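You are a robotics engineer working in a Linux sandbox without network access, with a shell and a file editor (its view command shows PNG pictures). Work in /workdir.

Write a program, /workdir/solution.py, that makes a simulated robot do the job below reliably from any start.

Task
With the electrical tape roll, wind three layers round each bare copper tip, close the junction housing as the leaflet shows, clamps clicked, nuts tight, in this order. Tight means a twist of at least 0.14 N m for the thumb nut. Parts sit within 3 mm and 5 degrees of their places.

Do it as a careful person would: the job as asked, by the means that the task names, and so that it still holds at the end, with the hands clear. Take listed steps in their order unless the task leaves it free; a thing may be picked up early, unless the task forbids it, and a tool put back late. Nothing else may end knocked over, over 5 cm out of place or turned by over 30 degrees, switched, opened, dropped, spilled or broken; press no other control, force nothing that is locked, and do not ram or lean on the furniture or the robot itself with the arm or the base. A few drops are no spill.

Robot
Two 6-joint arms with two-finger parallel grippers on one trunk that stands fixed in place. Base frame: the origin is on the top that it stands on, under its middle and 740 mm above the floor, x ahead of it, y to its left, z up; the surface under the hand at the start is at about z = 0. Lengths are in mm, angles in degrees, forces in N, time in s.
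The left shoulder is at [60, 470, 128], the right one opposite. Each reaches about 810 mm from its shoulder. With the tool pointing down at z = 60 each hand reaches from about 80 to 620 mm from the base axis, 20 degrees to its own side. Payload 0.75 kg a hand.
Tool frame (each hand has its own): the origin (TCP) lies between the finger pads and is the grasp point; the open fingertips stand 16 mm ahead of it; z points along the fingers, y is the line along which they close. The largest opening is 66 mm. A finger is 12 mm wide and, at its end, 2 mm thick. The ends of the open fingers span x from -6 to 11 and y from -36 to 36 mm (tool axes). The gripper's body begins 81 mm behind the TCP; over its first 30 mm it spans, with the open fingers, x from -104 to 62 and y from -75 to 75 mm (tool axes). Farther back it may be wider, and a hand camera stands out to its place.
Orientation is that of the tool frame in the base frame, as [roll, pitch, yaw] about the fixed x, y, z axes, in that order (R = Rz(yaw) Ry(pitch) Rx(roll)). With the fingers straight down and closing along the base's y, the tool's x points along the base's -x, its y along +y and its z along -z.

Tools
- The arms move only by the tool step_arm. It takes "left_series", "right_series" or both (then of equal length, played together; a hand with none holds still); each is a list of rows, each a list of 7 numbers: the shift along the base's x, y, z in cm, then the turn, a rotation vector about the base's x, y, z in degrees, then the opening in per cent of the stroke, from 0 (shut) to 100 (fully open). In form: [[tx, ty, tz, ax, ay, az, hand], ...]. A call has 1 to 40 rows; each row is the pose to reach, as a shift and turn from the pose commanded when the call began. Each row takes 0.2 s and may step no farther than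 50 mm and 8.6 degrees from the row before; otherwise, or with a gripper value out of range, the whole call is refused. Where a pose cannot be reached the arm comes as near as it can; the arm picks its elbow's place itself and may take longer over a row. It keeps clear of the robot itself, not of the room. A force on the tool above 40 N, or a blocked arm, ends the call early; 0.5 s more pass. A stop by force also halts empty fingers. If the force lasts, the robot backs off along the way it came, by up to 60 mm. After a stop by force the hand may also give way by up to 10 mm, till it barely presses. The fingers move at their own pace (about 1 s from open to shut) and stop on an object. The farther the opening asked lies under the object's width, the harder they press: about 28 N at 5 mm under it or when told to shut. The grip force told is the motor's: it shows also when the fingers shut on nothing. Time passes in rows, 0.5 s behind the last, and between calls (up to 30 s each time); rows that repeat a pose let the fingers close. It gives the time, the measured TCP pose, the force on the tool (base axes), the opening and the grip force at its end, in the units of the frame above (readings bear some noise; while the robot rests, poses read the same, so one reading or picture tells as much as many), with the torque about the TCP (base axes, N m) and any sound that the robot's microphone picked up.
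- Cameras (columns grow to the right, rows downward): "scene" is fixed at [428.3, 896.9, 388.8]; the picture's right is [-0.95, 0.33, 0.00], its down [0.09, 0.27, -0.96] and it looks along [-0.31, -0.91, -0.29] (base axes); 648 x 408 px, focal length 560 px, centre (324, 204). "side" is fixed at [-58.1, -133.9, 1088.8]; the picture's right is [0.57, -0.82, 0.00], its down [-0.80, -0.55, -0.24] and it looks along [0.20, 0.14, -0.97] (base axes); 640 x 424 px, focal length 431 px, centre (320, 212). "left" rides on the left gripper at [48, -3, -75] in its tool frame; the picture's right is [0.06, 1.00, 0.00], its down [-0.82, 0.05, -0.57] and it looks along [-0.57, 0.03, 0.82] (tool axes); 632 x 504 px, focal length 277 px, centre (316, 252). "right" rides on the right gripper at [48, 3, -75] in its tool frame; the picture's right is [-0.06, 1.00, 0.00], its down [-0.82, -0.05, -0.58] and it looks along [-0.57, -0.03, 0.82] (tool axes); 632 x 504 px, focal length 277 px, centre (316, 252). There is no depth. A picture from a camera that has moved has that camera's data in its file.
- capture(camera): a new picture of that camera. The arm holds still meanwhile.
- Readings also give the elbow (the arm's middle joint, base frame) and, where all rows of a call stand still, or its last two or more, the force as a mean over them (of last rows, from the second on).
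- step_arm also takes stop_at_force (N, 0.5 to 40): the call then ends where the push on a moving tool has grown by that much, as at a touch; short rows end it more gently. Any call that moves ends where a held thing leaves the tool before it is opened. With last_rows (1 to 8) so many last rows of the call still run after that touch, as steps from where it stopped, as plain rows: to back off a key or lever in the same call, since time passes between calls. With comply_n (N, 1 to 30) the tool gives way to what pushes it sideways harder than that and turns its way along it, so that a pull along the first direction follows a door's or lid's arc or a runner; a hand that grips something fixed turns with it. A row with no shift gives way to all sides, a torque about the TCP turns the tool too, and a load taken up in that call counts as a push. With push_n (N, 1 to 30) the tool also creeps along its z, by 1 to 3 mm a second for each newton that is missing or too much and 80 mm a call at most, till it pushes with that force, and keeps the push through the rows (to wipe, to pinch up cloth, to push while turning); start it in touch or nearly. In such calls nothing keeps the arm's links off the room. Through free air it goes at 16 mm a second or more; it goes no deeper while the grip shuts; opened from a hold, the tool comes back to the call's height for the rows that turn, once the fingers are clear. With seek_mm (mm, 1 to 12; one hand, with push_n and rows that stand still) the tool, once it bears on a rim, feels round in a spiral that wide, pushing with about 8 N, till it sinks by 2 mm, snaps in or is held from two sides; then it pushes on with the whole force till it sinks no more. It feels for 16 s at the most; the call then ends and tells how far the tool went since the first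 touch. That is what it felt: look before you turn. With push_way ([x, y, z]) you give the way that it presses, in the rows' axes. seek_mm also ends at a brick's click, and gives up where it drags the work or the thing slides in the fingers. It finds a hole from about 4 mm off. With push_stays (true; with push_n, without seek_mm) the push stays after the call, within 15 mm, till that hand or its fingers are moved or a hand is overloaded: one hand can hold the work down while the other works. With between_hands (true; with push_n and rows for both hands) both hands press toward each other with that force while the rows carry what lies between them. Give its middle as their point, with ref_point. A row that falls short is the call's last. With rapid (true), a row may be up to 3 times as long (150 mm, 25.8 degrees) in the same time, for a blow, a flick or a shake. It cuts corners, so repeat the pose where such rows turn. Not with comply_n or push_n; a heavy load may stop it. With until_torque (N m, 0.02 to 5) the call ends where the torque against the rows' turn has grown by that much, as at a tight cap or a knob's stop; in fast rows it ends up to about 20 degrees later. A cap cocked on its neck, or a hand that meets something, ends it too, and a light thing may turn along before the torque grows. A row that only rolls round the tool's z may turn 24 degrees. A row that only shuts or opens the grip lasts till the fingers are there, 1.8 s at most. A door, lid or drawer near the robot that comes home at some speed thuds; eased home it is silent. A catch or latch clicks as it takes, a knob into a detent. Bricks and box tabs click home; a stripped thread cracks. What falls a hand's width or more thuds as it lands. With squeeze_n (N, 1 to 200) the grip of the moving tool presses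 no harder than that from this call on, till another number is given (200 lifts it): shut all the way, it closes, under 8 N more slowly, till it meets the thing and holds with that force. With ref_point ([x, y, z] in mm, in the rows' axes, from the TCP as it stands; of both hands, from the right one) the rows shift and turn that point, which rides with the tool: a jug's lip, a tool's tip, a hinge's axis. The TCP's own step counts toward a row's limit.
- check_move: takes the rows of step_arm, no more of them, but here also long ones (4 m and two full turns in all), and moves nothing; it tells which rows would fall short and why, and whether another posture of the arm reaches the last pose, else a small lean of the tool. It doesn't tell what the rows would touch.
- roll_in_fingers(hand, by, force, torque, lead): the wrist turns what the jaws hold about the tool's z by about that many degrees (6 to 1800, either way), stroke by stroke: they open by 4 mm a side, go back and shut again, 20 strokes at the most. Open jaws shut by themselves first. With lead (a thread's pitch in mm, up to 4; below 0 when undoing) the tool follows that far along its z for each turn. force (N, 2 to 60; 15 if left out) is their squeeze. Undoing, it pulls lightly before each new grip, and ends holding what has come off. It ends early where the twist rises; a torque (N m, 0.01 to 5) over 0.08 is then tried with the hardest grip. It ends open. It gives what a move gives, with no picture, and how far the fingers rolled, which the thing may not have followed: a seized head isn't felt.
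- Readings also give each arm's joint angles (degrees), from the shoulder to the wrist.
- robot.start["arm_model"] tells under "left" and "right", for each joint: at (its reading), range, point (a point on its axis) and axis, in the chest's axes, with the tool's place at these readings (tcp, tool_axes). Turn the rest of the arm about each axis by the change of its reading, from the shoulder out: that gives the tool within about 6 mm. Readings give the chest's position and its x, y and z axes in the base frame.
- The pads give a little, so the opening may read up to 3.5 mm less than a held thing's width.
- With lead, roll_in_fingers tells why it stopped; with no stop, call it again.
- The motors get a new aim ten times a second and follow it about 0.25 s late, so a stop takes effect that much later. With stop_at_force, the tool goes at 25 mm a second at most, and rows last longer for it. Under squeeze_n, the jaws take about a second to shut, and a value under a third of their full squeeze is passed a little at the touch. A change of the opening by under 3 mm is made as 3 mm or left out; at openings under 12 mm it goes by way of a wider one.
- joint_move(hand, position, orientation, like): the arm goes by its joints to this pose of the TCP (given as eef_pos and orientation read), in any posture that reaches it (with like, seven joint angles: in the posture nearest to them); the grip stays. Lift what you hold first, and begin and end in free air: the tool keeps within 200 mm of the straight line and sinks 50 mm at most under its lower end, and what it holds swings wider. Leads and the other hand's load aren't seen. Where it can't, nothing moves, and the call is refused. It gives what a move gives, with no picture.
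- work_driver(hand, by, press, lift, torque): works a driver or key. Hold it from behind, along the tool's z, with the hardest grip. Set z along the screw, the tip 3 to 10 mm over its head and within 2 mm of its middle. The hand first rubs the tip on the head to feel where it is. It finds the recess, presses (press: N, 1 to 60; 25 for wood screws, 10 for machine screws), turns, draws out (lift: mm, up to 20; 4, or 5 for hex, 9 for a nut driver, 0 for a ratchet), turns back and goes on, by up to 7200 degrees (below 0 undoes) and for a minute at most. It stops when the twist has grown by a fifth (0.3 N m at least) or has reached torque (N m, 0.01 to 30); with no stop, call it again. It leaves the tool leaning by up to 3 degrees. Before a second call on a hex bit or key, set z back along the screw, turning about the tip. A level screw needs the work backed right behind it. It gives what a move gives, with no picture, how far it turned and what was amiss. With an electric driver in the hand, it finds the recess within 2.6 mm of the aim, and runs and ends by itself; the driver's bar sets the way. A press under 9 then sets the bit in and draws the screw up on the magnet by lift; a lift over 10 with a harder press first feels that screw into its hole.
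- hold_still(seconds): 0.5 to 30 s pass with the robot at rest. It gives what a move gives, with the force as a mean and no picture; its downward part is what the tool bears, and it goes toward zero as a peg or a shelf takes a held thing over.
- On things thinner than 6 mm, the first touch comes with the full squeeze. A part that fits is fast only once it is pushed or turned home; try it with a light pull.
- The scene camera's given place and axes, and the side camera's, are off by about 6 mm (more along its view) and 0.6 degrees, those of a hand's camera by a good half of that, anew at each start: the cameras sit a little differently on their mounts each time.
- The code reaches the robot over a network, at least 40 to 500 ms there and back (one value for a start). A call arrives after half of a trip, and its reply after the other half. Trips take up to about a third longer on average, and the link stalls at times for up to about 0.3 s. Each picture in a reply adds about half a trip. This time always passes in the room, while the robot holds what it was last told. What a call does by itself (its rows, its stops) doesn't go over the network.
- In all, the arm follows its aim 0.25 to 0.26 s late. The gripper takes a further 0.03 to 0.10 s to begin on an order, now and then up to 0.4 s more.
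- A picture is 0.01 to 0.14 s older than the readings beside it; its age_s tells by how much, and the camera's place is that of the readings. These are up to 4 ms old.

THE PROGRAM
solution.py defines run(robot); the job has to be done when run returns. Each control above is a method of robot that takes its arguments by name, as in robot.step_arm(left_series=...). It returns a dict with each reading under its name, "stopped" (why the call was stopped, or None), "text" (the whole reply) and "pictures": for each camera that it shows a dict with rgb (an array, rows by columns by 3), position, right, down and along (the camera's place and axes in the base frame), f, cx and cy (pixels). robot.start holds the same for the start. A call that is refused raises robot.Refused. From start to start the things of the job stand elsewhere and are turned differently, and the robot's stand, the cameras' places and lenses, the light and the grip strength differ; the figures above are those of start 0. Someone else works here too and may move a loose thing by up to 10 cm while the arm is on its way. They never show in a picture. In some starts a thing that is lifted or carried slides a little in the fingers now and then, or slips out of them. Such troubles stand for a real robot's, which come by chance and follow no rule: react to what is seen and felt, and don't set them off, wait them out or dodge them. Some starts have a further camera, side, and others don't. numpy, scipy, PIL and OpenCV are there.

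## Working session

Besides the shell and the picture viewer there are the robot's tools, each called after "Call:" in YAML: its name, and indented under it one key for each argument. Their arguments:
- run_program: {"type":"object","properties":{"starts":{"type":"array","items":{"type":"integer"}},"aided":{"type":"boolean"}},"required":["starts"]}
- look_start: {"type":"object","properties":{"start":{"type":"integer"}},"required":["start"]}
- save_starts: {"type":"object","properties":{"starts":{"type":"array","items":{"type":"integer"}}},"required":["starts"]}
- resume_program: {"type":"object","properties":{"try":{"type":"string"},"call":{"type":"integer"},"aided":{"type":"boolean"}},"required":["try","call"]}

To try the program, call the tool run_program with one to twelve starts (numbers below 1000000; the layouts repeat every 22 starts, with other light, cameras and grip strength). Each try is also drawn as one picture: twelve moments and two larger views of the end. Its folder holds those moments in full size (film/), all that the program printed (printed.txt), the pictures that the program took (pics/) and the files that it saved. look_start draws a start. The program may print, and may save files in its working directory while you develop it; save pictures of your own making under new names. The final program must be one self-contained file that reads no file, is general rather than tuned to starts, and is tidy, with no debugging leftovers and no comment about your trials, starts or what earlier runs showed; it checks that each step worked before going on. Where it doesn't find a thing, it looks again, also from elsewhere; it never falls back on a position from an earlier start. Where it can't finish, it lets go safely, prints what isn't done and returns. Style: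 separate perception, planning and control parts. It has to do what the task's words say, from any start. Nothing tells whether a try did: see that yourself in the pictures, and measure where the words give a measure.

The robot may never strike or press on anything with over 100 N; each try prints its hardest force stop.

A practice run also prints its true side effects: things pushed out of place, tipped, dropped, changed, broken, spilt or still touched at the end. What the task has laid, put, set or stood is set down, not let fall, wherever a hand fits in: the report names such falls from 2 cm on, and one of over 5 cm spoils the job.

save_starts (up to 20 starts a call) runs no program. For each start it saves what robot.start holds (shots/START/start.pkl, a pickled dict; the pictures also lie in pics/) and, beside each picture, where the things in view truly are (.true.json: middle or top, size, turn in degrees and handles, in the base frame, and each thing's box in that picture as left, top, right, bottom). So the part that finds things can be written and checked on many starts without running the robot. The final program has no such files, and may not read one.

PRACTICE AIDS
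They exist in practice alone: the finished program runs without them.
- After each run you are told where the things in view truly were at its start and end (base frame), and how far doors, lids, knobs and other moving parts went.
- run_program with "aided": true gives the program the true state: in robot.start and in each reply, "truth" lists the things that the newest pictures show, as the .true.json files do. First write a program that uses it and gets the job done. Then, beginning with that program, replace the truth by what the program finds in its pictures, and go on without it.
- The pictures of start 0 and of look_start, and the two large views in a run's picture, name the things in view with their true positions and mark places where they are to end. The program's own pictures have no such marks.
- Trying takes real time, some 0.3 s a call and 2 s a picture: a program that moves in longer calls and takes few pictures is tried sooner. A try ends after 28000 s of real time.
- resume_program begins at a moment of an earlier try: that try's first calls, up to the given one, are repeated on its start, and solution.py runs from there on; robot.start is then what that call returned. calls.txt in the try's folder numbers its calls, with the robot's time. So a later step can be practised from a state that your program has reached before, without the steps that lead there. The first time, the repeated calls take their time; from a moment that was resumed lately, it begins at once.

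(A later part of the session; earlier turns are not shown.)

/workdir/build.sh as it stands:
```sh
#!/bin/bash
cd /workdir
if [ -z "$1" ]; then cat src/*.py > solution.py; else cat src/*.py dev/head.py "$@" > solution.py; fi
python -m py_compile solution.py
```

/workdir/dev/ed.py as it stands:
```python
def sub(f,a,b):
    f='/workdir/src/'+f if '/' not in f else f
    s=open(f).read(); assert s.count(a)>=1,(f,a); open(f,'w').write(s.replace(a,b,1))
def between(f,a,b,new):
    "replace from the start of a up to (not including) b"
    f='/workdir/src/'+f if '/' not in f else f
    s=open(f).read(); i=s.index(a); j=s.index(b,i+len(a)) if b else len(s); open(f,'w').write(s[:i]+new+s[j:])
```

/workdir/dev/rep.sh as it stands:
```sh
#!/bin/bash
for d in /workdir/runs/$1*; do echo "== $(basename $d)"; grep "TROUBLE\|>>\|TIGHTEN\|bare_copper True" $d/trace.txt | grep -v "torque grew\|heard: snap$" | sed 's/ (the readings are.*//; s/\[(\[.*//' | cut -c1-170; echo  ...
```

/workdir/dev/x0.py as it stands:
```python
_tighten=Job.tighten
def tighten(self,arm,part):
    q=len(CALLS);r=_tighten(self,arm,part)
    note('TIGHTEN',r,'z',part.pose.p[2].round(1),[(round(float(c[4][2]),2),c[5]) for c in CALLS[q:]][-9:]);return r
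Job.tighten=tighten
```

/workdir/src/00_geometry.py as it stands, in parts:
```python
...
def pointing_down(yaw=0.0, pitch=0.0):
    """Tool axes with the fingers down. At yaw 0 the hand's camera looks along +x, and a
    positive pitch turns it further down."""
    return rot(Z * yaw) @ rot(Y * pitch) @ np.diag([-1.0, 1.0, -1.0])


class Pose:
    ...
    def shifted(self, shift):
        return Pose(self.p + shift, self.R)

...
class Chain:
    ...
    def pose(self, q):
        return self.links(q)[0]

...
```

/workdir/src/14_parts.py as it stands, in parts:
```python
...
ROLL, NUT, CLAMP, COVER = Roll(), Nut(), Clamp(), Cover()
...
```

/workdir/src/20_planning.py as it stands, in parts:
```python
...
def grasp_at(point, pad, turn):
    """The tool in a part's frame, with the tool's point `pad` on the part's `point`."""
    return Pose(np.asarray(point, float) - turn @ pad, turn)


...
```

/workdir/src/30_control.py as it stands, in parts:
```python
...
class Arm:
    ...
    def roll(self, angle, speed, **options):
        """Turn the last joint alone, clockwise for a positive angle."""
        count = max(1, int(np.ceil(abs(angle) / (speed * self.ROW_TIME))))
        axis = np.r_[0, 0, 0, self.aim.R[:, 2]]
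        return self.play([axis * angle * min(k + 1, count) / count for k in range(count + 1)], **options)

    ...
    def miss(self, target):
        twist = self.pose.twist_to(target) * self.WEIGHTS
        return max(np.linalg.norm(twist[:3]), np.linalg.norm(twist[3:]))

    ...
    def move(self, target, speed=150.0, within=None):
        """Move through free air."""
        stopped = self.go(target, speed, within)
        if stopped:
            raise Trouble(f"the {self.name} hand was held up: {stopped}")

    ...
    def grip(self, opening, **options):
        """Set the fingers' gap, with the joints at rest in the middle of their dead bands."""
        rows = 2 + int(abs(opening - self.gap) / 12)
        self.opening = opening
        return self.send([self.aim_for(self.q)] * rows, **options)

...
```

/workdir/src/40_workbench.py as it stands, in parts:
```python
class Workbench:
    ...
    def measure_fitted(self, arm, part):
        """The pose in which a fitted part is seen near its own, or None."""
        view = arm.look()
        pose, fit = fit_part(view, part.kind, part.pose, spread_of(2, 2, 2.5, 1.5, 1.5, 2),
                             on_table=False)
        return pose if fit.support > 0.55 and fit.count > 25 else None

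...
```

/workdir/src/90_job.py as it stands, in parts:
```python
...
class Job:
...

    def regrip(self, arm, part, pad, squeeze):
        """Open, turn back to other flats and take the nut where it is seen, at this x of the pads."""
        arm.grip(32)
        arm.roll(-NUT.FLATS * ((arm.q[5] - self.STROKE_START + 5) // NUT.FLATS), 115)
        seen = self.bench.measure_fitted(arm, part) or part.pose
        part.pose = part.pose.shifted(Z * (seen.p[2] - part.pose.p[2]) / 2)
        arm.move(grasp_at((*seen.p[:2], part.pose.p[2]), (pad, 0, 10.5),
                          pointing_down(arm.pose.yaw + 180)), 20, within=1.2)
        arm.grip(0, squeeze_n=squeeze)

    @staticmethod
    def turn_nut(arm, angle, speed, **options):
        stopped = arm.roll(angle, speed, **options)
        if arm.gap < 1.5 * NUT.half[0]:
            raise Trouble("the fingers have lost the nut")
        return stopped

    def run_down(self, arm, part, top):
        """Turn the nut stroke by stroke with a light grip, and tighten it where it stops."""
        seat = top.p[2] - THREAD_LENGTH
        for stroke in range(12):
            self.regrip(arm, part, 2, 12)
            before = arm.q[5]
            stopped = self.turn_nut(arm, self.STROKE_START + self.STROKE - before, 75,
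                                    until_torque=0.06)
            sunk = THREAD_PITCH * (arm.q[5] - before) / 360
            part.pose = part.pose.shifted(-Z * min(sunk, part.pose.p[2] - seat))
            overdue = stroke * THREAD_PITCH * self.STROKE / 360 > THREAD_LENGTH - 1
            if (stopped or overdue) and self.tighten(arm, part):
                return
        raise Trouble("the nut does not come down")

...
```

Call:
run_program:
  starts: [74,75,76,77,78,79,80,81,66,71]
  aided: true

```text
start 74: the program ran to its end; ended at 614 s after 267 calls; force stops 0; side effects: none; picture: runs/024_start74/film.png
truly, at the start (base frame, mm): electrical tape roll middle [17.0, -235.0, 9.0], turned 29.0 degrees; junction housing middle [180.0, -100.0, 29.0], turned -90.0 degrees; junction cover middle [218.0, 195.0, 10.0], turned -110.0 degrees; lead clamp middle [26.0, 121.0, 8.0], turned -90.0 degrees; thumb nut middle [19.0, -161.0, 8.0], turned 149.0 degrees; lead clamp middle [78.0, 224.0, 8.0], turned -132.0 degrees; thumb nut middle [234.0, -395.0, 8.0], turned -42.0 degrees; dead lead plug middle [361.0, 390.0, 8.0], turned -175.0 degrees; taping card middle [538.0, -334.0, 133.0], turned -90.0 degrees; blue twisted joint middle [194.0, -145.0, 62.0], turned to 0.0 degrees (shut 0.0, open 90.0); red twisted joint middle [166.0, -55.0, 62.0], turned to 0.0 degrees (shut 0.0, open 90.0); jointed plug lead middle [310.0, 181.0, 5.0]
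truly, at the end (base frame, mm): electrical tape roll middle [17.0, -235.0, 9.0], turned 29.0 degrees; junction housing middle [180.0, -100.0, 29.0], turned -90.0 degrees; junction cover middle [180.0, -100.0, 58.0], turned -90.0 degrees; lead clamp middle [26.0, 121.0, 8.0], turned -90.0 degrees; thumb nut middle [180.0, -164.0, 60.0], turned -86.0 degrees; lead clamp middle [78.0, 224.0, 8.0], turned -132.0 degrees; thumb nut middle [180.0, -36.0, 60.0], turned -156.0 degrees; dead lead plug middle [361.0, 390.0, 8.0], turned -175.0 degrees; jointed plug lead middle [310.0, 181.0, 5.0]; blue twisted joint middle [194.0, -107.0, 24.0], turned to 90.0 degrees (shut 0.0, open 90.0); taping card middle [538.0, -334.0, 133.0], turned -90.0 degrees; red twisted joint middle [166.0, -93.0, 24.0], turned to 90.0 degrees (shut 0.0, open 90.0)
truly, parts that move: blue twisted joint turns from 0 (shut) to 90 (open) degrees: 0 at the start, 0 to 90 on the way, 90 at the end; red twisted joint turns from 0 (shut) to 90 (open) degrees: 0 at the start, 0 to 90 on the way, 90 at the end
All steps are done.

start 75: the program ran to its end; ended at 583 s after 283 calls; force stops 0; side effects: none; picture: runs/024_start75/film.png
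truly, at the start (base frame, mm): electrical tape roll middle [39.0, -326.0, 9.0], turned -61.0 degrees; junction housing middle [180.0, 0.0, 29.0], turned -90.0 degrees; junction cover middle [238.0, 447.0, 10.0], turned -55.0 degrees; lead clamp middle [88.0, 230.0, 8.0], turned -123.0 degrees; thumb nut middle [43.0, -105.0, 8.0], turned 116.0 degrees; lead clamp middle [20.0, 280.0, 8.0], turned -42.0 degrees; thumb nut middle [92.0, -173.0, 8.0], turned 148.0 degrees; taping card middle [492.0, -294.0, 133.0], turned -81.0 degrees; jointed plug lead middle [311.0, 281.0, 5.0]; dead lead plug middle [361.0, 490.0, 8.0], turned -175.0 degrees; leaflet middle [497.0, 98.0, 133.0], turned -88.0 degrees; red twisted joint middle [166.0, 45.0, 62.0], turned to 0.0 degrees (shut 0.0, open 90.0)
truly, at the end (base frame, mm): electrical tape roll middle [39.0, -326.0, 9.0], turned -61.0 degrees; junction housing middle [180.0, 0.0, 29.0], turned -90.0 degrees; junction cover middle [180.0, -1.0, 58.0], turned 90.0 degrees; lead clamp middle [88.0, 230.0, 8.0], turned -123.0 degrees; thumb nut middle [180.0, -64.0, 60.0], turned 53.0 degrees; lead clamp middle [20.0, 280.0, 8.0], turned -42.0 degrees; thumb nut middle [180.0, 64.0, 60.0], turned 17.0 degrees; jointed plug lead middle [311.0, 281.0, 5.0]; dead lead plug middle [361.0, 490.0, 8.0], turned -175.0 degrees; taping card middle [492.0, -294.0, 133.0], turned -81.0 degrees; leaflet middle [497.0, 98.0, 133.0], turned -88.0 degrees
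truly, parts that move: red twisted joint turns from 0 (shut) to 90 (open) degrees: 0 at the start, 0 to 90 on the way, 90 at the end; blue twisted joint turns from 0 (shut) to 90 (open) degrees: 0 at the start, 0 to 90 on the way, 90 at the end
All steps are done.

start 76: the program ran to its end; ended at 554 s after 307 calls; force stops 0; side effects: none; picture: runs/024_start76/film.png
truly, at the start (base frame, mm): electrical tape roll middle [46.0, -286.0, 9.0], turned -58.0 degrees; junction housing middle [180.0, 0.0, 29.0], turned -90.0 degrees; junction cover middle [267.0, 317.0, 10.0], turned -103.0 degrees; lead clamp middle [18.0, 108.0, 8.0], turned 136.0 degrees; thumb nut middle [216.0, -354.0, 8.0], turned 67.0 degrees; lead clamp middle [42.0, 333.0, 8.0], turned 130.0 degrees; thumb nut middle [183.0, -275.0, 8.0], turned 147.0 degrees; taping card middle [504.0, -276.0, 133.0], turned -89.0 degrees; leaflet middle [505.0, 106.0, 133.0], turned -89.0 degrees; red twisted joint middle [166.0, 45.0, 62.0], turned to 0.0 degrees (shut 0.0, open 90.0); blue twisted joint middle [194.0, -45.0, 62.0], turned to 0.0 degrees (shut 0.0, open 90.0); jointed plug lead middle [311.0, 281.0, 5.0]
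truly, at the end (base frame, mm): electrical tape roll middle [46.0, -286.0, 9.0], turned -58.0 degrees; junction housing middle [180.0, 0.0, 29.0], turned -90.0 degrees; junction cover middle [179.0, -1.0, 58.0], turned -90.0 degrees; lead clamp middle [18.0, 108.0, 8.0], turned 136.0 degrees; thumb nut middle [180.0, -64.0, 60.0], turned -81.0 degrees; lead clamp middle [42.0, 333.0, 8.0], turned 130.0 degrees; thumb nut middle [180.0, 64.0, 60.0], turned -19.0 degrees; jointed plug lead middle [311.0, 281.0, 5.0]; dead lead plug middle [361.0, 490.0, 8.0], turned -175.0 degrees; taping card middle [504.0, -276.0, 133.0], turned -89.0 degrees; leaflet middle [505.0, 106.0, 133.0], turned -89.0 degrees
truly, parts that move: red twisted joint turns from 0 (shut) to 90 (open) degrees: 0 at the start, 0 to 90 on the way, 90 at the end; blue twisted joint turns from 0 (shut) to 90 (open) degrees: 0 at the start, 0 to 90 on the way, 90 at the end
All steps are done.

start 77: the program ran to its end; ended at 543 s after 300 calls; force stops 0; side effects: none; picture: runs/024_start77/film.png
truly, at the start (base frame, mm): electrical tape roll middle [25.0, -205.0, 9.0], turned -58.0 degrees; junction housing middle [180.0, 0.0, 29.0], turned -90.0 degrees; junction cover middle [221.0, 321.0, 10.0], turned -74.0 degrees; lead clamp middle [308.0, -12.0, 8.0], turned 10.0 degrees; thumb nut middle [86.0, -90.0, 8.0], turned 133.0 degrees; lead clamp middle [37.0, 223.0, 8.0], turned 88.0 degrees; thumb nut middle [154.0, -302.0, 8.0], turned -160.0 degrees; red twisted joint middle [166.0, 45.0, 62.0], turned to 0.0 degrees (shut 0.0, open 90.0); blue twisted joint middle [194.0, -45.0, 62.0], turned to 0.0 degrees (shut 0.0, open 90.0); taping card middle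 [500.0, -273.0, 133.0], turned -93.0 degrees; leaflet middle [507.0, 174.0, 133.0], turned -91.0 degrees; jointed plug lead middle [310.0, 281.0, 5.0]
truly, at the end (base frame, mm): electrical tape roll middle [25.0, -205.0, 9.0], turned -58.0 degrees; junction housing middle [180.0, 0.0, 29.0], turned -90.0 degrees; junction cover middle [179.0, -1.0, 58.0], turned -90.0 degrees; lead clamp middle [308.0, -12.0, 8.0], turned 10.0 degrees; thumb nut middle [180.0, -64.0, 60.0], turned -96.0 degrees; lead clamp middle [37.0, 223.0, 8.0], turned 88.0 degrees; thumb nut middle [180.0, 64.0, 60.0], turned 25.0 degrees; jointed plug lead middle [310.0, 281.0, 5.0]; dead lead plug middle [361.0, 490.0, 8.0], turned -175.0 degrees; taping card middle [500.0, -273.0, 133.0], turned -93.0 degrees; leaflet middle [507.0, 174.0, 133.0], turned -91.0 degrees
truly, parts that move: red twisted joint turns from 0 (shut) to 90 (open) degrees: 0 at the start, 0 to 90 on the way, 90 at the end; blue twisted joint turns from 0 (shut) to 90 (open) degrees: 0 at the start, 0 to 90 on the way, 90 at the end
All steps are done.

start 78: the program ran to its end; ended at 525 s after 274 calls; force stops 0; side effects: none; picture: runs/024_start78/film.png
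truly, at the start (base frame, mm): electrical tape roll middle [22.0, -300.0, 9.0], turned -84.0 degrees; junction housing middle [180.0, -100.0, 29.0], turned -90.0 degrees; junction cover middle [227.0, 227.0, 10.0], turned -64.0 degrees; lead clamp middle [80.0, 118.0, 8.0], turned 49.0 degrees; thumb nut middle [332.0, -167.0, 8.0], turned 180.0 degrees; lead clamp middle [79.0, 257.0, 8.0], turned 75.0 degrees; thumb nut middle [357.0, -243.0, 8.0], turned 101.0 degrees; blue twisted joint middle [194.0, -145.0, 62.0], turned to 0.0 degrees (shut 0.0, open 90.0); red twisted joint middle [166.0, -55.0, 62.0], turned to 0.0 degrees (shut 0.0, open 90.0); jointed plug lead middle [310.0, 181.0, 5.0]; leaflet middle [509.0, 119.0, 133.0], turned -93.0 degrees; taping card middle [512.0, -316.0, 133.0], turned -101.0 degrees; dead lead plug middle [361.0, 390.0, 8.0], turned -175.0 degrees
truly, at the end (base frame, mm): electrical tape roll middle [22.0, -300.0, 9.0], turned -84.0 degrees; junction housing middle [180.0, -100.0, 29.0], turned -90.0 degrees; junction cover middle [180.0, -100.0, 58.0], turned -90.0 degrees; lead clamp middle [80.0, 118.0, 8.0], turned 49.0 degrees; thumb nut middle [180.0, -36.0, 60.0], turned 10.0 degrees; lead clamp middle [79.0, 257.0, 8.0], turned 75.0 degrees; thumb nut middle [180.0, -164.0, 60.0], turned -90.0 degrees; dead lead plug middle [361.0, 390.0, 8.0], turned -175.0 degrees; jointed plug lead middle [310.0, 181.0, 5.0]; taping card middle [512.0, -316.0, 133.0], turned -101.0 degrees; blue twisted joint middle [194.0, -107.0, 24.0], turned to 90.0 degrees (shut 0.0, open 90.0); red twisted joint middle [166.0, -93.0, 24.0], turned to 90.0 degrees (shut 0.0, open 90.0); leaflet middle [509.0, 119.0, 133.0], turned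 -93.0 degrees
truly, parts that move: blue twisted joint turns from 0 (shut) to 90 (open) degrees: 0 at the start, 0 to 90 on the way, 90 at the end; red twisted joint turns from 0 (shut) to 90 (open) degrees: 0 at the start, 0 to 90 on the way, 90 at the end
All steps are done.

start 79: the program ran to its end; ended at 555 s after 285 calls; force stops 0; side effects: none; picture: runs/024_start79/film.png
truly, at the start (base frame, mm): electrical tape roll middle [160.0, -225.0, 9.0], turned 3.0 degrees; junction housing middle [180.0, 0.0, 29.0], turned -90.0 degrees; junction cover middle [230.0, 280.0, 10.0], turned -96.0 degrees; lead clamp middle [38.0, 207.0, 8.0], turned 87.0 degrees; thumb nut middle [296.0, -36.0, 8.0], turned 132.0 degrees; lead clamp middle [131.0, 259.0, 8.0], turned 87.0 degrees; thumb nut middle [72.0, -85.0, 8.0], turned -70.0 degrees; taping card middle [474.0, -262.0, 133.0], turned -84.0 degrees; leaflet middle [482.0, 168.0, 133.0], turned -88.0 degrees; jointed plug lead middle [311.0, 281.0, 5.0]; dead lead plug middle [361.0, 490.0, 8.0], turned -175.0 degrees; red twisted joint middle [166.0, 45.0, 62.0], turned to 0.0 degrees (shut 0.0, open 90.0)
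truly, at the end (base frame, mm): electrical tape roll middle [160.0, -225.0, 9.0], turned 3.0 degrees; junction housing middle [180.0, 0.0, 29.0], turned -90.0 degrees; junction cover middle [179.0, 0.0, 58.0], turned -90.0 degrees; lead clamp middle [38.0, 207.0, 8.0], turned 87.0 degrees; thumb nut middle [180.0, 64.0, 60.0], turned -25.0 degrees; lead clamp middle [131.0, 259.0, 8.0], turned 87.0 degrees; thumb nut middle [180.0, -64.0, 60.0], turned 85.0 degrees; jointed plug lead middle [311.0, 281.0, 5.0]; dead lead plug middle [361.0, 490.0, 8.0], turned -175.0 degrees; taping card middle [474.0, -262.0, 133.0], turned -84.0 degrees; leaflet middle [482.0, 168.0, 133.0], turned -88.0 degrees
truly, parts that move: red twisted joint turns from 0 (shut) to 90 (open) degrees: 0 at the start, 0 to 90 on the way, 90 at the end; blue twisted joint turns from 0 (shut) to 90 (open) degrees: 0 at the start, 0 to 90 on the way, 90 at the end
All steps are done.

start 80: the program ran to its end; ended at 594 s after 306 calls; force stops 1, the hardest at 63 N; side effects: none; picture: runs/024_start80/film.png
truly, at the start (base frame, mm): electrical tape roll middle [49.0, -289.0, 9.0], turned -30.0 degrees; junction housing middle [180.0, 0.0, 29.0], turned -90.0 degrees; junction cover middle [56.0, 210.0, 10.0], turned -173.0 degrees; lead clamp middle [278.0, -56.0, 8.0], turned -16.0 degrees; thumb nut middle [198.0, -353.0, 8.0], turned -50.0 degrees; lead clamp middle [47.0, 328.0, 8.0], turned 35.0 degrees; thumb nut middle [273.0, -298.0, 8.0], turned -119.0 degrees; dead lead plug middle [361.0, 490.0, 8.0], turned -175.0 degrees; taping card middle [503.0, -280.0, 133.0], turned -104.0 degrees; jointed plug lead middle [310.0, 281.0, 5.0];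 blue twisted joint middle [194.0, -45.0, 62.0], turned to 0.0 degrees (shut 0.0, open 90.0); leaflet middle [492.0, 147.0, 133.0], turned -89.0 degrees; red twisted joint middle [166.0, 45.0, 62.0], turned to 0.0 degrees (shut 0.0, open 90.0)
truly, at the end (base frame, mm): electrical tape roll middle [49.0, -289.0, 9.0], turned -30.0 degrees; junction housing middle [180.0, 0.0, 29.0], turned -90.0 degrees; junction cover middle [181.0, -1.0, 58.0], turned -90.0 degrees; lead clamp middle [278.0, -56.0, 8.0], turned -16.0 degrees; thumb nut middle [180.0, -64.0, 60.0], turned -169.0 degrees; lead clamp middle [47.0, 328.0, 8.0], turned 35.0 degrees; thumb nut middle [180.0, 64.0, 60.0], turned 96.0 degrees; jointed plug lead middle [310.0, 281.0, 5.0]; dead lead plug middle [361.0, 490.0, 8.0], turned -175.0 degrees; taping card middle [503.0, -280.0, 133.0], turned -104.0 degrees; leaflet middle [492.0, 147.0, 133.0], turned -89.0 degrees
truly, parts that move: blue twisted joint turns from 0 (shut) to 90 (open) degrees: 0 at the start, 0 to 90 on the way, 90 at the end; red twisted joint turns from 0 (shut) to 90 (open) degrees: 0 at the start, 0 to 90 on the way, 90 at the end
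All steps are done.

start 81: the program ran to its end; ended at 685 s after 306 calls; force stops 0; side effects: none; picture: runs/024_start81/film.png
truly, at the start (base frame, mm): electrical tape roll middle [60.0, -325.0, 9.0], turned -130.0 degrees; junction housing middle [180.0, -100.0, 29.0], turned -90.0 degrees; junction cover middle [104.0, 223.0, 10.0], turned -173.0 degrees; lead clamp middle [112.0, 114.0, 8.0], turned -109.0 degrees; thumb nut middle [270.0, -483.0, 8.0], turned 104.0 degrees; lead clamp middle [51.0, -110.0, 8.0], turned 146.0 degrees; thumb nut middle [191.0, -542.0, 8.0], turned 102.0 degrees; taping card middle [478.0, -354.0, 133.0], turned -88.0 degrees; dead lead plug middle [361.0, 390.0, 8.0], turned -175.0 degrees; blue twisted joint middle [194.0, -145.0, 62.0], turned to 0.0 degrees (shut 0.0, open 90.0); red twisted joint middle [166.0, -55.0, 62.0], turned to 0.0 degrees (shut 0.0, open 90.0); jointed plug lead middle [310.0, 181.0, 5.0]
truly, at the end (base frame, mm): electrical tape roll middle [60.0, -325.0, 9.0], turned -130.0 degrees; junction housing middle [180.0, -100.0, 29.0], turned -90.0 degrees; junction cover middle [181.0, -101.0, 58.0], turned 90.0 degrees; lead clamp middle [112.0, 114.0, 8.0], turned -109.0 degrees; thumb nut middle [180.0, -36.0, 60.0], turned 23.0 degrees; lead clamp middle [51.0, -110.0, 8.0], turned 146.0 degrees; thumb nut middle [180.0, -164.0, 60.0], turned -2.0 degrees; dead lead plug middle [361.0, 390.0, 8.0], turned -175.0 degrees; taping card middle [478.0, -354.0, 133.0], turned -88.0 degrees; jointed plug lead middle [310.0, 181.0, 5.0]; blue twisted joint middle [194.0, -107.0, 24.0], turned to 90.0 degrees (shut 0.0, open 90.0); red twisted joint middle [166.0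, -93.0, 25.0], turned to 88.2 degrees (shut 0.0, open 90.0)
truly, parts that move: blue twisted joint turns from 0 (shut) to 90 (open) degrees: 0 at the start, 0 to 90 on the way, 90 at the end; red twisted joint turns from 0 (shut) to 90 (open) degrees: 0 at the start, 0 to 88.2 on the way, 88.2 at the end
All steps are done.

start 66: the program ran to its end; ended at 552 s after 277 calls; force stops 0; side effects: none; picture: runs/024_start66/film.png
truly, at the start (base frame, mm): electrical tape roll middle [120.0, -220.0, 9.0], turned 107.0 degrees; junction housing middle [180.0, 0.0, 29.0], turned -90.0 degrees; junction cover middle [213.0, 310.0, 10.0], turned -105.0 degrees; lead clamp middle [79.0, 167.0, 8.0], turned 93.0 degrees; thumb nut middle [306.0, 19.0, 8.0], turned -46.0 degrees; lead clamp middle [93.0, 289.0, 8.0], turned 99.0 degrees; thumb nut middle [56.0, -273.0, 8.0], turned -149.0 degrees; blue twisted joint middle [194.0, -45.0, 62.0], turned to 0.0 degrees (shut 0.0, open 90.0); jointed plug lead middle [310.0, 281.0, 5.0]; red twisted joint middle [166.0, 45.0, 62.0], turned to 0.0 degrees (shut 0.0, open 90.0); leaflet middle [497.0, 123.0, 133.0], turned -90.0 degrees; taping card middle [526.0, -235.0, 133.0], turned -88.0 degrees; dead lead plug middle [361.0, 490.0, 8.0], turned -175.0 degrees
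truly, at the end (base frame, mm): electrical tape roll middle [120.0, -220.0, 9.0], turned 107.0 degrees; junction housing middle [180.0, 0.0, 29.0], turned -90.0 degrees; junction cover middle [179.0, -1.0, 58.0], turned -90.0 degrees; lead clamp middle [79.0, 167.0, 8.0], turned 93.0 degrees; thumb nut middle [180.0, 64.0, 60.0], turned 120.0 degrees; lead clamp middle [93.0, 289.0, 8.0], turned 99.0 degrees; thumb nut middle [180.0, -64.0, 60.0], turned 12.0 degrees; jointed plug lead middle [310.0, 281.0, 5.0]; dead lead plug middle [361.0, 490.0, 8.0], turned -175.0 degrees; taping card middle [526.0, -235.0, 133.0], turned -88.0 degrees; leaflet middle [497.0, 123.0, 133.0], turned -90.0 degrees; red twisted joint middle [166.0, 7.0, 24.0], turned to 90.0 degrees (shut 0.0, open 90.0)
truly, parts that move: blue twisted joint turns from 0 (shut) to 90 (open) degrees: 0 at the start, 0 to 90 on the way, 90 at the end; red twisted joint turns from 0 (shut) to 90 (open) degrees: 0 at the start, 0 to 90 on the way, 90 at the end
All steps are done.

start 71: the program ran to its end; ended at 626 s after 335 calls; force stops 0; side effects: none; picture: runs/024_start71/film.png
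truly, at the start (base frame, mm): electrical tape roll middle [287.0, -429.0, 9.0], turned -38.0 degrees; junction housing middle [180.0, -100.0, 29.0], turned -90.0 degrees; junction cover middle [262.0, 208.0, 10.0], turned -83.0 degrees; lead clamp middle [99.0, 106.0, 8.0], turned -89.0 degrees; thumb nut middle [81.0, -343.0, 8.0], turned 135.0 degrees; lead clamp middle [94.0, 184.0, 8.0], turned -146.0 degrees; thumb nut middle [29.0, -234.0, 8.0], turned 112.0 degrees; dead lead plug middle [361.0, 390.0, 8.0], turned -175.0 degrees; taping card middle [520.0, -406.0, 133.0], turned -89.0 degrees; blue twisted joint middle [194.0, -145.0, 62.0], turned to 0.0 degrees (shut 0.0, open 90.0); jointed plug lead middle [311.0, 181.0, 5.0]
truly, at the end (base frame, mm): electrical tape roll middle [287.0, -429.0, 9.0], turned -38.0 degrees; junction housing middle [180.0, -100.0, 29.0], turned -90.0 degrees; junction cover middle [179.0, -101.0, 58.0], turned -90.0 degrees; lead clamp middle [99.0, 106.0, 8.0], turned -89.0 degrees; thumb nut middle [180.0, -164.0, 60.0], turned 7.0 degrees; lead clamp middle [94.0, 184.0, 8.0], turned -146.0 degrees; thumb nut middle [180.0, -36.0, 60.0], turned -73.0 degrees; dead lead plug middle [361.0, 390.0, 8.0], turned -175.0 degrees; jointed plug lead middle [311.0, 181.0, 5.0]; taping card middle [520.0, -406.0, 133.0], turned -89.0 degrees
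truly, parts that move: blue twisted joint turns from 0 (shut) to 90 (open) degrees: 0 at the start, 0 to 90 on the way, 90 at the end; red twisted joint turns from 0 (shut) to 90 (open) degrees: 0 at the start, 0 to 90 on the way, 90 at the end
Trouble with the right nut: the thumb nut has left the fingers
All steps are done.
```

```bash
cd /workdir && sed -i 's/cut -c1-170/cut -c1-190/' dev/rep.sh; dev/rep.sh 024 | sed 's/), (/ /g; s/, /:/g'; for s in 71; do n=$(grep -n "TROUBLE" runs/024_start$s/trace.txt | head -1 | cut -d: -f1); sed -n "$((n-19)),$((n))p" runs/024_start$s/trace.txt | cut -c1-140; done; n=$(grep -n "passed its limit" runs/024_start80/trace.txt | head -1 | cut -d: -f1); sed -n "$((n-8)),$((n+5))p" runs/024_start80/trace.txt | cut -c1-150
```

```text
== 024_start66
TIGHTEN True z 60.3 [(-0.02:32.2 -0.12:32.2 0.08:32.2 -0.1:32.2 0.08:19.7 0.29:19.7 0.36:19.7 0.42:19.7 0.46:20.0)]
TIGHTEN True z 60.6 [(0.0:32.5 -0.09:32.5 0.04:32.5 0.18:20.0 0.36:20.0 0.43:20.0)]
looks again: 1 picks: 3 presses: 0
== 024_start71
TIGHTEN True z 60.3 [(-0.04:32.2 0.01:32.2 0.03:20.2 0.32:20.2 0.41:20.2 0.41:20.3 0.38:20.5 0.38:20.6 0.27:20.9)]
  >> 408.8 r stopped in row 5 (right hand): the held thing left the tool; the commanded pose is now the measured one
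TROUBLE the right nut Trouble('the thumb nut has left the fingers') 409.6
TIGHTEN True z 60.3 [(-0.05:31.4 0.09:31.4 0.16:20.0 0.26:20.0 0.32:20.0 0.36:20.0 0.41:20.2 0.39:20.4 0.38:20.6)]
looks again: 2 picks: 4 presses: 0
== 024_start74
TIGHTEN True z 60.5 [(0.01:31.5 -0.03:31.5 0.06:31.5 0.08:20.5 0.31:20.5 0.39:20.5 0.42:20.5)]
TIGHTEN True z 60.5 [(-0.03:31.9 0.1:31.9 0.05:31.9 0.05:19.8 0.23:19.8 0.27:19.8 0.33:19.8 0.37:19.8 0.5:19.8)]
looks again: 1 picks: 3 presses: 0
== 024_start75
TIGHTEN True z 60.7 [(0.01:32.0 -0.07:32.0 0.07:32.0 0.06:19.8 0.25:19.8 0.29:19.8 0.32:19.8 0.4:19.8 0.48:19.8)]
TIGHTEN True z 60.5 [(0.01:32.3 -0.08:32.3 0.01:32.3 0.06:32.3 0.05:19.8 0.32:19.8 0.4:19.8 0.45:19.8)]
looks again: 1 picks: 3 presses: 0
== 024_start76
TIGHTEN True z 60.3 [(0.17:20.9 0.15:20.9 0.04:20.9 0.09:20.5 0.01:20.2 0.02:19.8 0.1:19.8 0.16:19.8 0.44:19.8)]
TIGHTEN True z 59.6 [(0.0:32.1 -0.05:32.1 0.01:32.1 -0.06:32.1 0.11:20.2 0.24:20.2 0.28:20.2 0.37:20.2 0.42:20.5)]
looks again: 1 picks: 3 presses: 0
== 024_start77
TIGHTEN True z 59.9 [(0.05:32.0 -0.04:32.0 0.07:32.0 -0.03:32.0 -0.02:32.0 -0.07:19.7 0.29:19.7 0.34:19.7 0.44:19.7)]
TIGHTEN True z 61.1 [(0.03:32.0 -0.06:32.0 -0.07:32.2 0.05:32.0 0.03:20.4 0.3:20.4 0.29:20.4 0.38:20.4 0.43:20.5)]
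looks again: 1 picks: 3 presses: 0
== 024_start78
TIGHTEN True z 60.8 [(-0.02:31.9 -0.09:31.9 -0.12:31.9 0.06:31.9 0.01:20.1 0.34:20.1 0.43:20.1)]
TIGHTEN True z 60.3 [(0.09:31.9 -0.06:31.9 -0.02:19.8 0.25:19.8 0.25:19.8 0.32:19.8 0.34:19.8 0.36:19.8 0.43:19.8)]
looks again: 1 picks: 3 presses: 0
== 024_start79
TIGHTEN True z 60.4 [(0.02:31.8 -0.05:31.8 -0.05:31.8 0.07:31.8 0.06:20.0 0.4:20.0 0.33:20.4 0.32:20.4 0.32:20.7)]
TIGHTEN True z 61.3 [(-0.01:31.8 -0.04:31.8 0.04:20.0 0.32:20.0 0.33:20.0 0.39:20.0 0.36:20.0 0.35:20.4 0.25:20.7)]
looks again: 1 picks: 3 presses: 0
== 024_start80
  >> 355.9 r stopped in row 8 (right hand): the force on the tool passed its limit at 63 N
TIGHTEN False z 60.0 [(0.09:20.8 0.05:20.8 0.07:20.8 0.11:20.8 0.1:20.8 0.09:20.8 0.1:20.8 0.08:20.8 0.13:20.8)]
TIGHTEN True z 60.2 [(0.05:31.7 0.06:31.7 -0.04:31.7 0.06:20.2 0.3:20.2 0.35:20.2 0.4:20.5 0.38:20.5 0.38:20.8)]
TIGHTEN True z 60.2 [(-0.04:32.0 -0.05:32.0 0.0:32.0 0.06:19.8 0.34:19.8 0.39:19.8 0.45:19.8)]
looks again: 1 picks: 3 presses: 0
== 024_start81
TIGHTEN True z 60.8 [(0.0:32.3 -0.06:32.3 0.06:32.3 0.03:19.8 0.31:19.8 0.37:19.8 0.43:20.1)]
TIGHTEN True z 60.6 [(0.0:32.0 -0.05:32.0 0.03:32.0 0.04:19.8 0.3:19.8 0.32:19.8 0.33:19.8 0.38:20.1 0.33:20.5)]
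looks again: 1 picks: 4 presses: 0
   fit lead clamp  [ -2.7 -12.9  -2.9  -0.1  -0.2 -12.8] 0.23 41
   fit lead clamp  [  2.5 -13.5  -5.3  -0.    0.2   8. ] 0.23 40
   fit lead clamp  [  0.5 -10.8   0.6  -0.9  -0.1   0.3] 0.27 54
   fit cover  [-1.8 -2.8 -2.1 -0.1 -0.   2.4] 0.08 12
  . 390.8 r pick<fetch 4 [  80.4 -329.3   23.8] F [1.1 0.5 2. ] g 35.9 
  . 391.9 r pick<fetch 2 [  80.8 -329.8   23.3] F [-1.6 -0.9  1.1] g 35.9 
  . 393.3 r settle<pick 4 [  79.7 -329.4   16.5] F [-0.6  0.5  2.1] g 35.9 
  . 394.3 r settle<pick 2 [  82.  -330.3   17.2] F [-0.5  4.  -2.7] g 35.9 
  . 396.0 r pick<fetch 5 [  81.  -337.7   17. ] F [ 1.3  3.2 -1.7] g 35.9 
  . 397.4 r grip<pick 4 [  81.1 -337.6   16.8] F [ 0.6 -2.   0.5] g 21.0 {'squeeze_n': 200}
  . 399.0 r pick<fetch 5 [  81.  -328.4   22.9] F [-0.7 -0.3 -5.2] g 21.0 
  . 400.7 r rise<pick 5 [  80.2 -327.    47.8] F [-1.2 -0.4 -4.3] g 21.0 
#50 r look_at_held<pick [  80.2 -327.    47.8] t 400.7
   fit thumb nut off [ 0.   0.3  0.1 -0.1  0.1  0. ] 0.91 79
   fit thumb nut off [-0.   0.4  0.2 -0.1  0.2  0. ] 0.93 81
  . 403.0 r travel<set_down 5 [  79.9 -327.   109.8] F [-0.1  0.2 -3.2] g 21.0 
  . 407.2 r travel<set_down 18 [ 286.  -130.4  109.2] F [-4.9 -6.2 -0.9] g 21.0 
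  >> 408.8 r stopped in row 5 (right hand): the held thing left the tool; the commanded pose is now the measured one
  . 409.6 r travel<set_down 5 [ 286.1 -130.1   42. ] F [ 1.6  2.3 -0.7] g 0.0 
TROUBLE the right nut Trouble('the thumb nut has left the fingers') 409.6
  . 340.4 r roll<regrip 15 [181.1  58.8  69.4] F [-0.6 -1.7 -1.5] g 32.0 
#45 r measure_fitted<regrip [181.1  58.8  69.4] t 340.4
   fit thumb nut off [-0.5  0.4 -0.2  0.2 -1.  -0. ] 0.85 102
  . 342.0 r regrip<run_down 2 [179.2  59.4  71.9] F [-1.7 -7.7  0. ] g 32.0 
  . 343.5 r grip<regrip 4 [179.9  59.   71.4] F [ 0.8  3.2 -0.1] g 20.2 {'squeeze_n': 12}
  >> 351.4 r stopped in row 21 (right hand): the torque grew by the amount asked; the commanded pose is now the measured one
  . 352.4 r roll<turn_nut 22 [177.7  67.1  73.1] F [-0.6 -1.3  0. ] g 18.6 {'until_torque': 0.06}
  . 353.7 r grip<regrip 3 [177.8  67.1  73.1] F [-0.6 -3.4 -1.1] g 31.7 
  >> 355.9 r stopped in row 8 (right hand): the force on the tool passed its limit at 63 N (the readings are from after the stop); the commanded pose 
  . 356.9 r roll<regrip 13 [169.2  50.5  76. ] F [-2.2 -6.7 -0.4] g 31.7 
#46 r measure_fitted<regrip [169.2  50.5  76. ] t 356.9
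   fit thumb nut off [-0.1  0.  -0.4 -0.3  0.6  0. ] 0.93 94
  . 359.8 r regrip<tighten 9 [183.1  64.7  70.2] F [-2.8 -9.3 -0.4] g 31.7 
  . 361.4 r grip<regrip 4 [182.6  65.5  70.5] F [1.6 6.8 1.1] g 20.8 {'squeeze_n': 200}
```

```bash
cd /workdir && cat > /tmp/e6.py <<'EOF'
exec(open('/workdir/dev/ed.py').read())
J='90_job.py'
between(J,'    def regrip(','    @staticmethod\n    def turn_nut','''    def regrip(self, arm, part, pad, squeeze):
        """Open, turn back to other flats and take the nut where it is seen, at this x of the pads."""
        def round_nut(x):
            return grasp_at(part.pose.p, (x, 0, 10.5), pointing_down(arm.pose.yaw + 180))

        arm.grip(33)
        if arm.miss(round_nut(0.5)) > 2.5:
            arm.move(round_nut(0.5), 20, within=1.5)
        arm.roll(-NUT.FLATS * ((arm.q[5] - self.STROKE_START + 5) // NUT.FLATS), 100)
        seen = self.bench.measure_fitted(arm, part) or part.pose
        part.pose = part.pose.shifted((seen.p - part.pose.p) * (1, 1, 0.5))
        arm.move(round_nut(pad), 20, within=1.2)
        arm.grip(0, squeeze_n=squeeze)

''')
sub(J,'self.regrip(arm, part, 2, 12)','self.regrip(arm, part, 2, 17)')
EOF
python /tmp/e6.py; for d in runs/024*; do grep -B2 -A1 "torque grew" $d/trace.txt | grep "grip<regrip\|roll<turn" | sed 's/F \[.*\] g/g/; s/{.*//' | awk '{printf "%s | ", $0} END {print ""}' | sed 's/  */ /g; s/grip<regrip//g; s/roll<turn_nut//g' | cut -c1-250; done
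```

```text
 . 349.3 l  4 [179. 70.2 72.6] g 20.0 | . 357.5 l  22 [176. 66.8 72.7] g 20.0 | . 521.8 r  4 [179. -62.3 71.8] g 20.0 | . 528.6 r  22 [183.7 -61.5 71.2] g 20.3 | 
 . 341.4 r  4 [174.4 -40. 71.3] g 20.2 | . 348.4 r  22 [173.2 -37.5 71.9] g 20.2 | . 593.0 r  4 [ 175.7 -168.5 71.1] g 20.2 | . 600.1 r  22 [ 178.2 -167.5 71.2] g 20.5 | 
 . 393.0 r  4 [177.4 -38.1 72.8] g 20.0 | . 401.1 r  23 [177.9 -36.6 72.4] g 20.5 | . 572.9 r  4 [ 177. -166.1 71.9] g 20.0 | . 581.5 r  23 [ 179. -165.4 71.6] g 20.0 | 
 . 362.5 r  4 [178.2 63.9 72.6] g 19.8 | . 370.2 r  23 [179.8 64.6 71.8] g 19.8 | . 548.0 r  4 [178.2 -65.2 72.5] g 20.2 | . 556.5 r  22 [179.6 -64.3 72.4] g 20.2 | 
 . 336.6 r  4 [178.1 59.2 71.6] g 20.0 | . 343.4 r  22 [175.1 59.7 71.4] g 20.0 | . 521.5 r  4 [177.5 -68.7 70.6] g 20.0 | . 529.0 r  23 [174.7 -67.8 71.4] g 20.0 | 
 . 347.6 r  4 [178.2 62.8 70.9] g 20.0 | . 354.8 r  22 [179.6 63.9 70.8] g 20.0 | . 511.4 l  4 [177.8 -63. 70.5] g 20.2 | . 518.6 l  23 [182.2 -62.5 70.8] g 20.0 | 
 . 329.0 r  4 [180.2 -38.7 71. ] g 20.1 | . 336.9 r  22 [177.8 -36.3 71. ] g 19.9 | . 488.9 r  4 [ 179.8 -167.3 71.8] g 19.9 | . 496.5 r  22 [ 182.8 -165.8 72. ] g 19.9 | 
 . 339.9 r  4 [178.1 62.7 71.7] g 20.0 | . 346.9 r  22 [176.5 64.4 71.1] g 20.0 | . 518.9 l  4 [179.5 -61.3 71.8] g 20.0 | . 525.8 l  23 [179.7 -64.3 73. ] g 20.0 | 
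 . 343.5 r  4 [179.9 59. 71.4] g 20.2 | . 352.4 r  22 [177.7 67.1 73.1] g 18.6 | . 394.0 r  4 [179.5 58.3 69.3] g 21.4 | . 396.4 r  23 [178. 59.5 69.3] g 20.8 | . 562.0 r  4 [179. -70. 70.6] g 20.2 | . 568.9 r  23 [180.5 -68.1 71.1] g 20.2 | 
 . 404.9 r  4 [171.4 -38.6 72.2] g 20.1 | . 412.6 r  22 [174. -36.9 72.4] g 20.1 | . 646.2 r  4 [ 170.5 -166.1 72.4] g 20.1 | . 655.1 r  23 [ 170.2 -164.9 71.9] g 20.1 | 
```

```bash
cd /workdir && ./build.sh dev/x0.py; timeout 550 python dev/fake.py 17 2>&1 | tail -2; ls; ls runs/023_start66 runs/023_start66/film
```

```text
All steps are done.
calls 473 clock 833.0000000000014
__pycache__
build.sh
dev
pics
runs
shots
solution.py
src
start0
tools.py
runs/023_start66:
calls.pkl
calls.txt
cp_1.pkl
cp_10.pkl
cp_4.pkl
cp_5.pkl
cp_6.pkl
cp_7.pkl
cp_8.pkl
cp_9.pkl
film
film.png
log_00.pkl
log_01.pkl
log_02.pkl
log_03.pkl
pics
printed.txt
solution.py
trace.txt
wind.pkl

runs/023_start66/film:
00_0s.png
01_50s.png
02_102s.png
03_148s.png
04_230s.png
05_352s.png
06_557s.png
07_735s.png
08_911s.png
09_1065s.png
10_1320s.png
11_1564s.png
```

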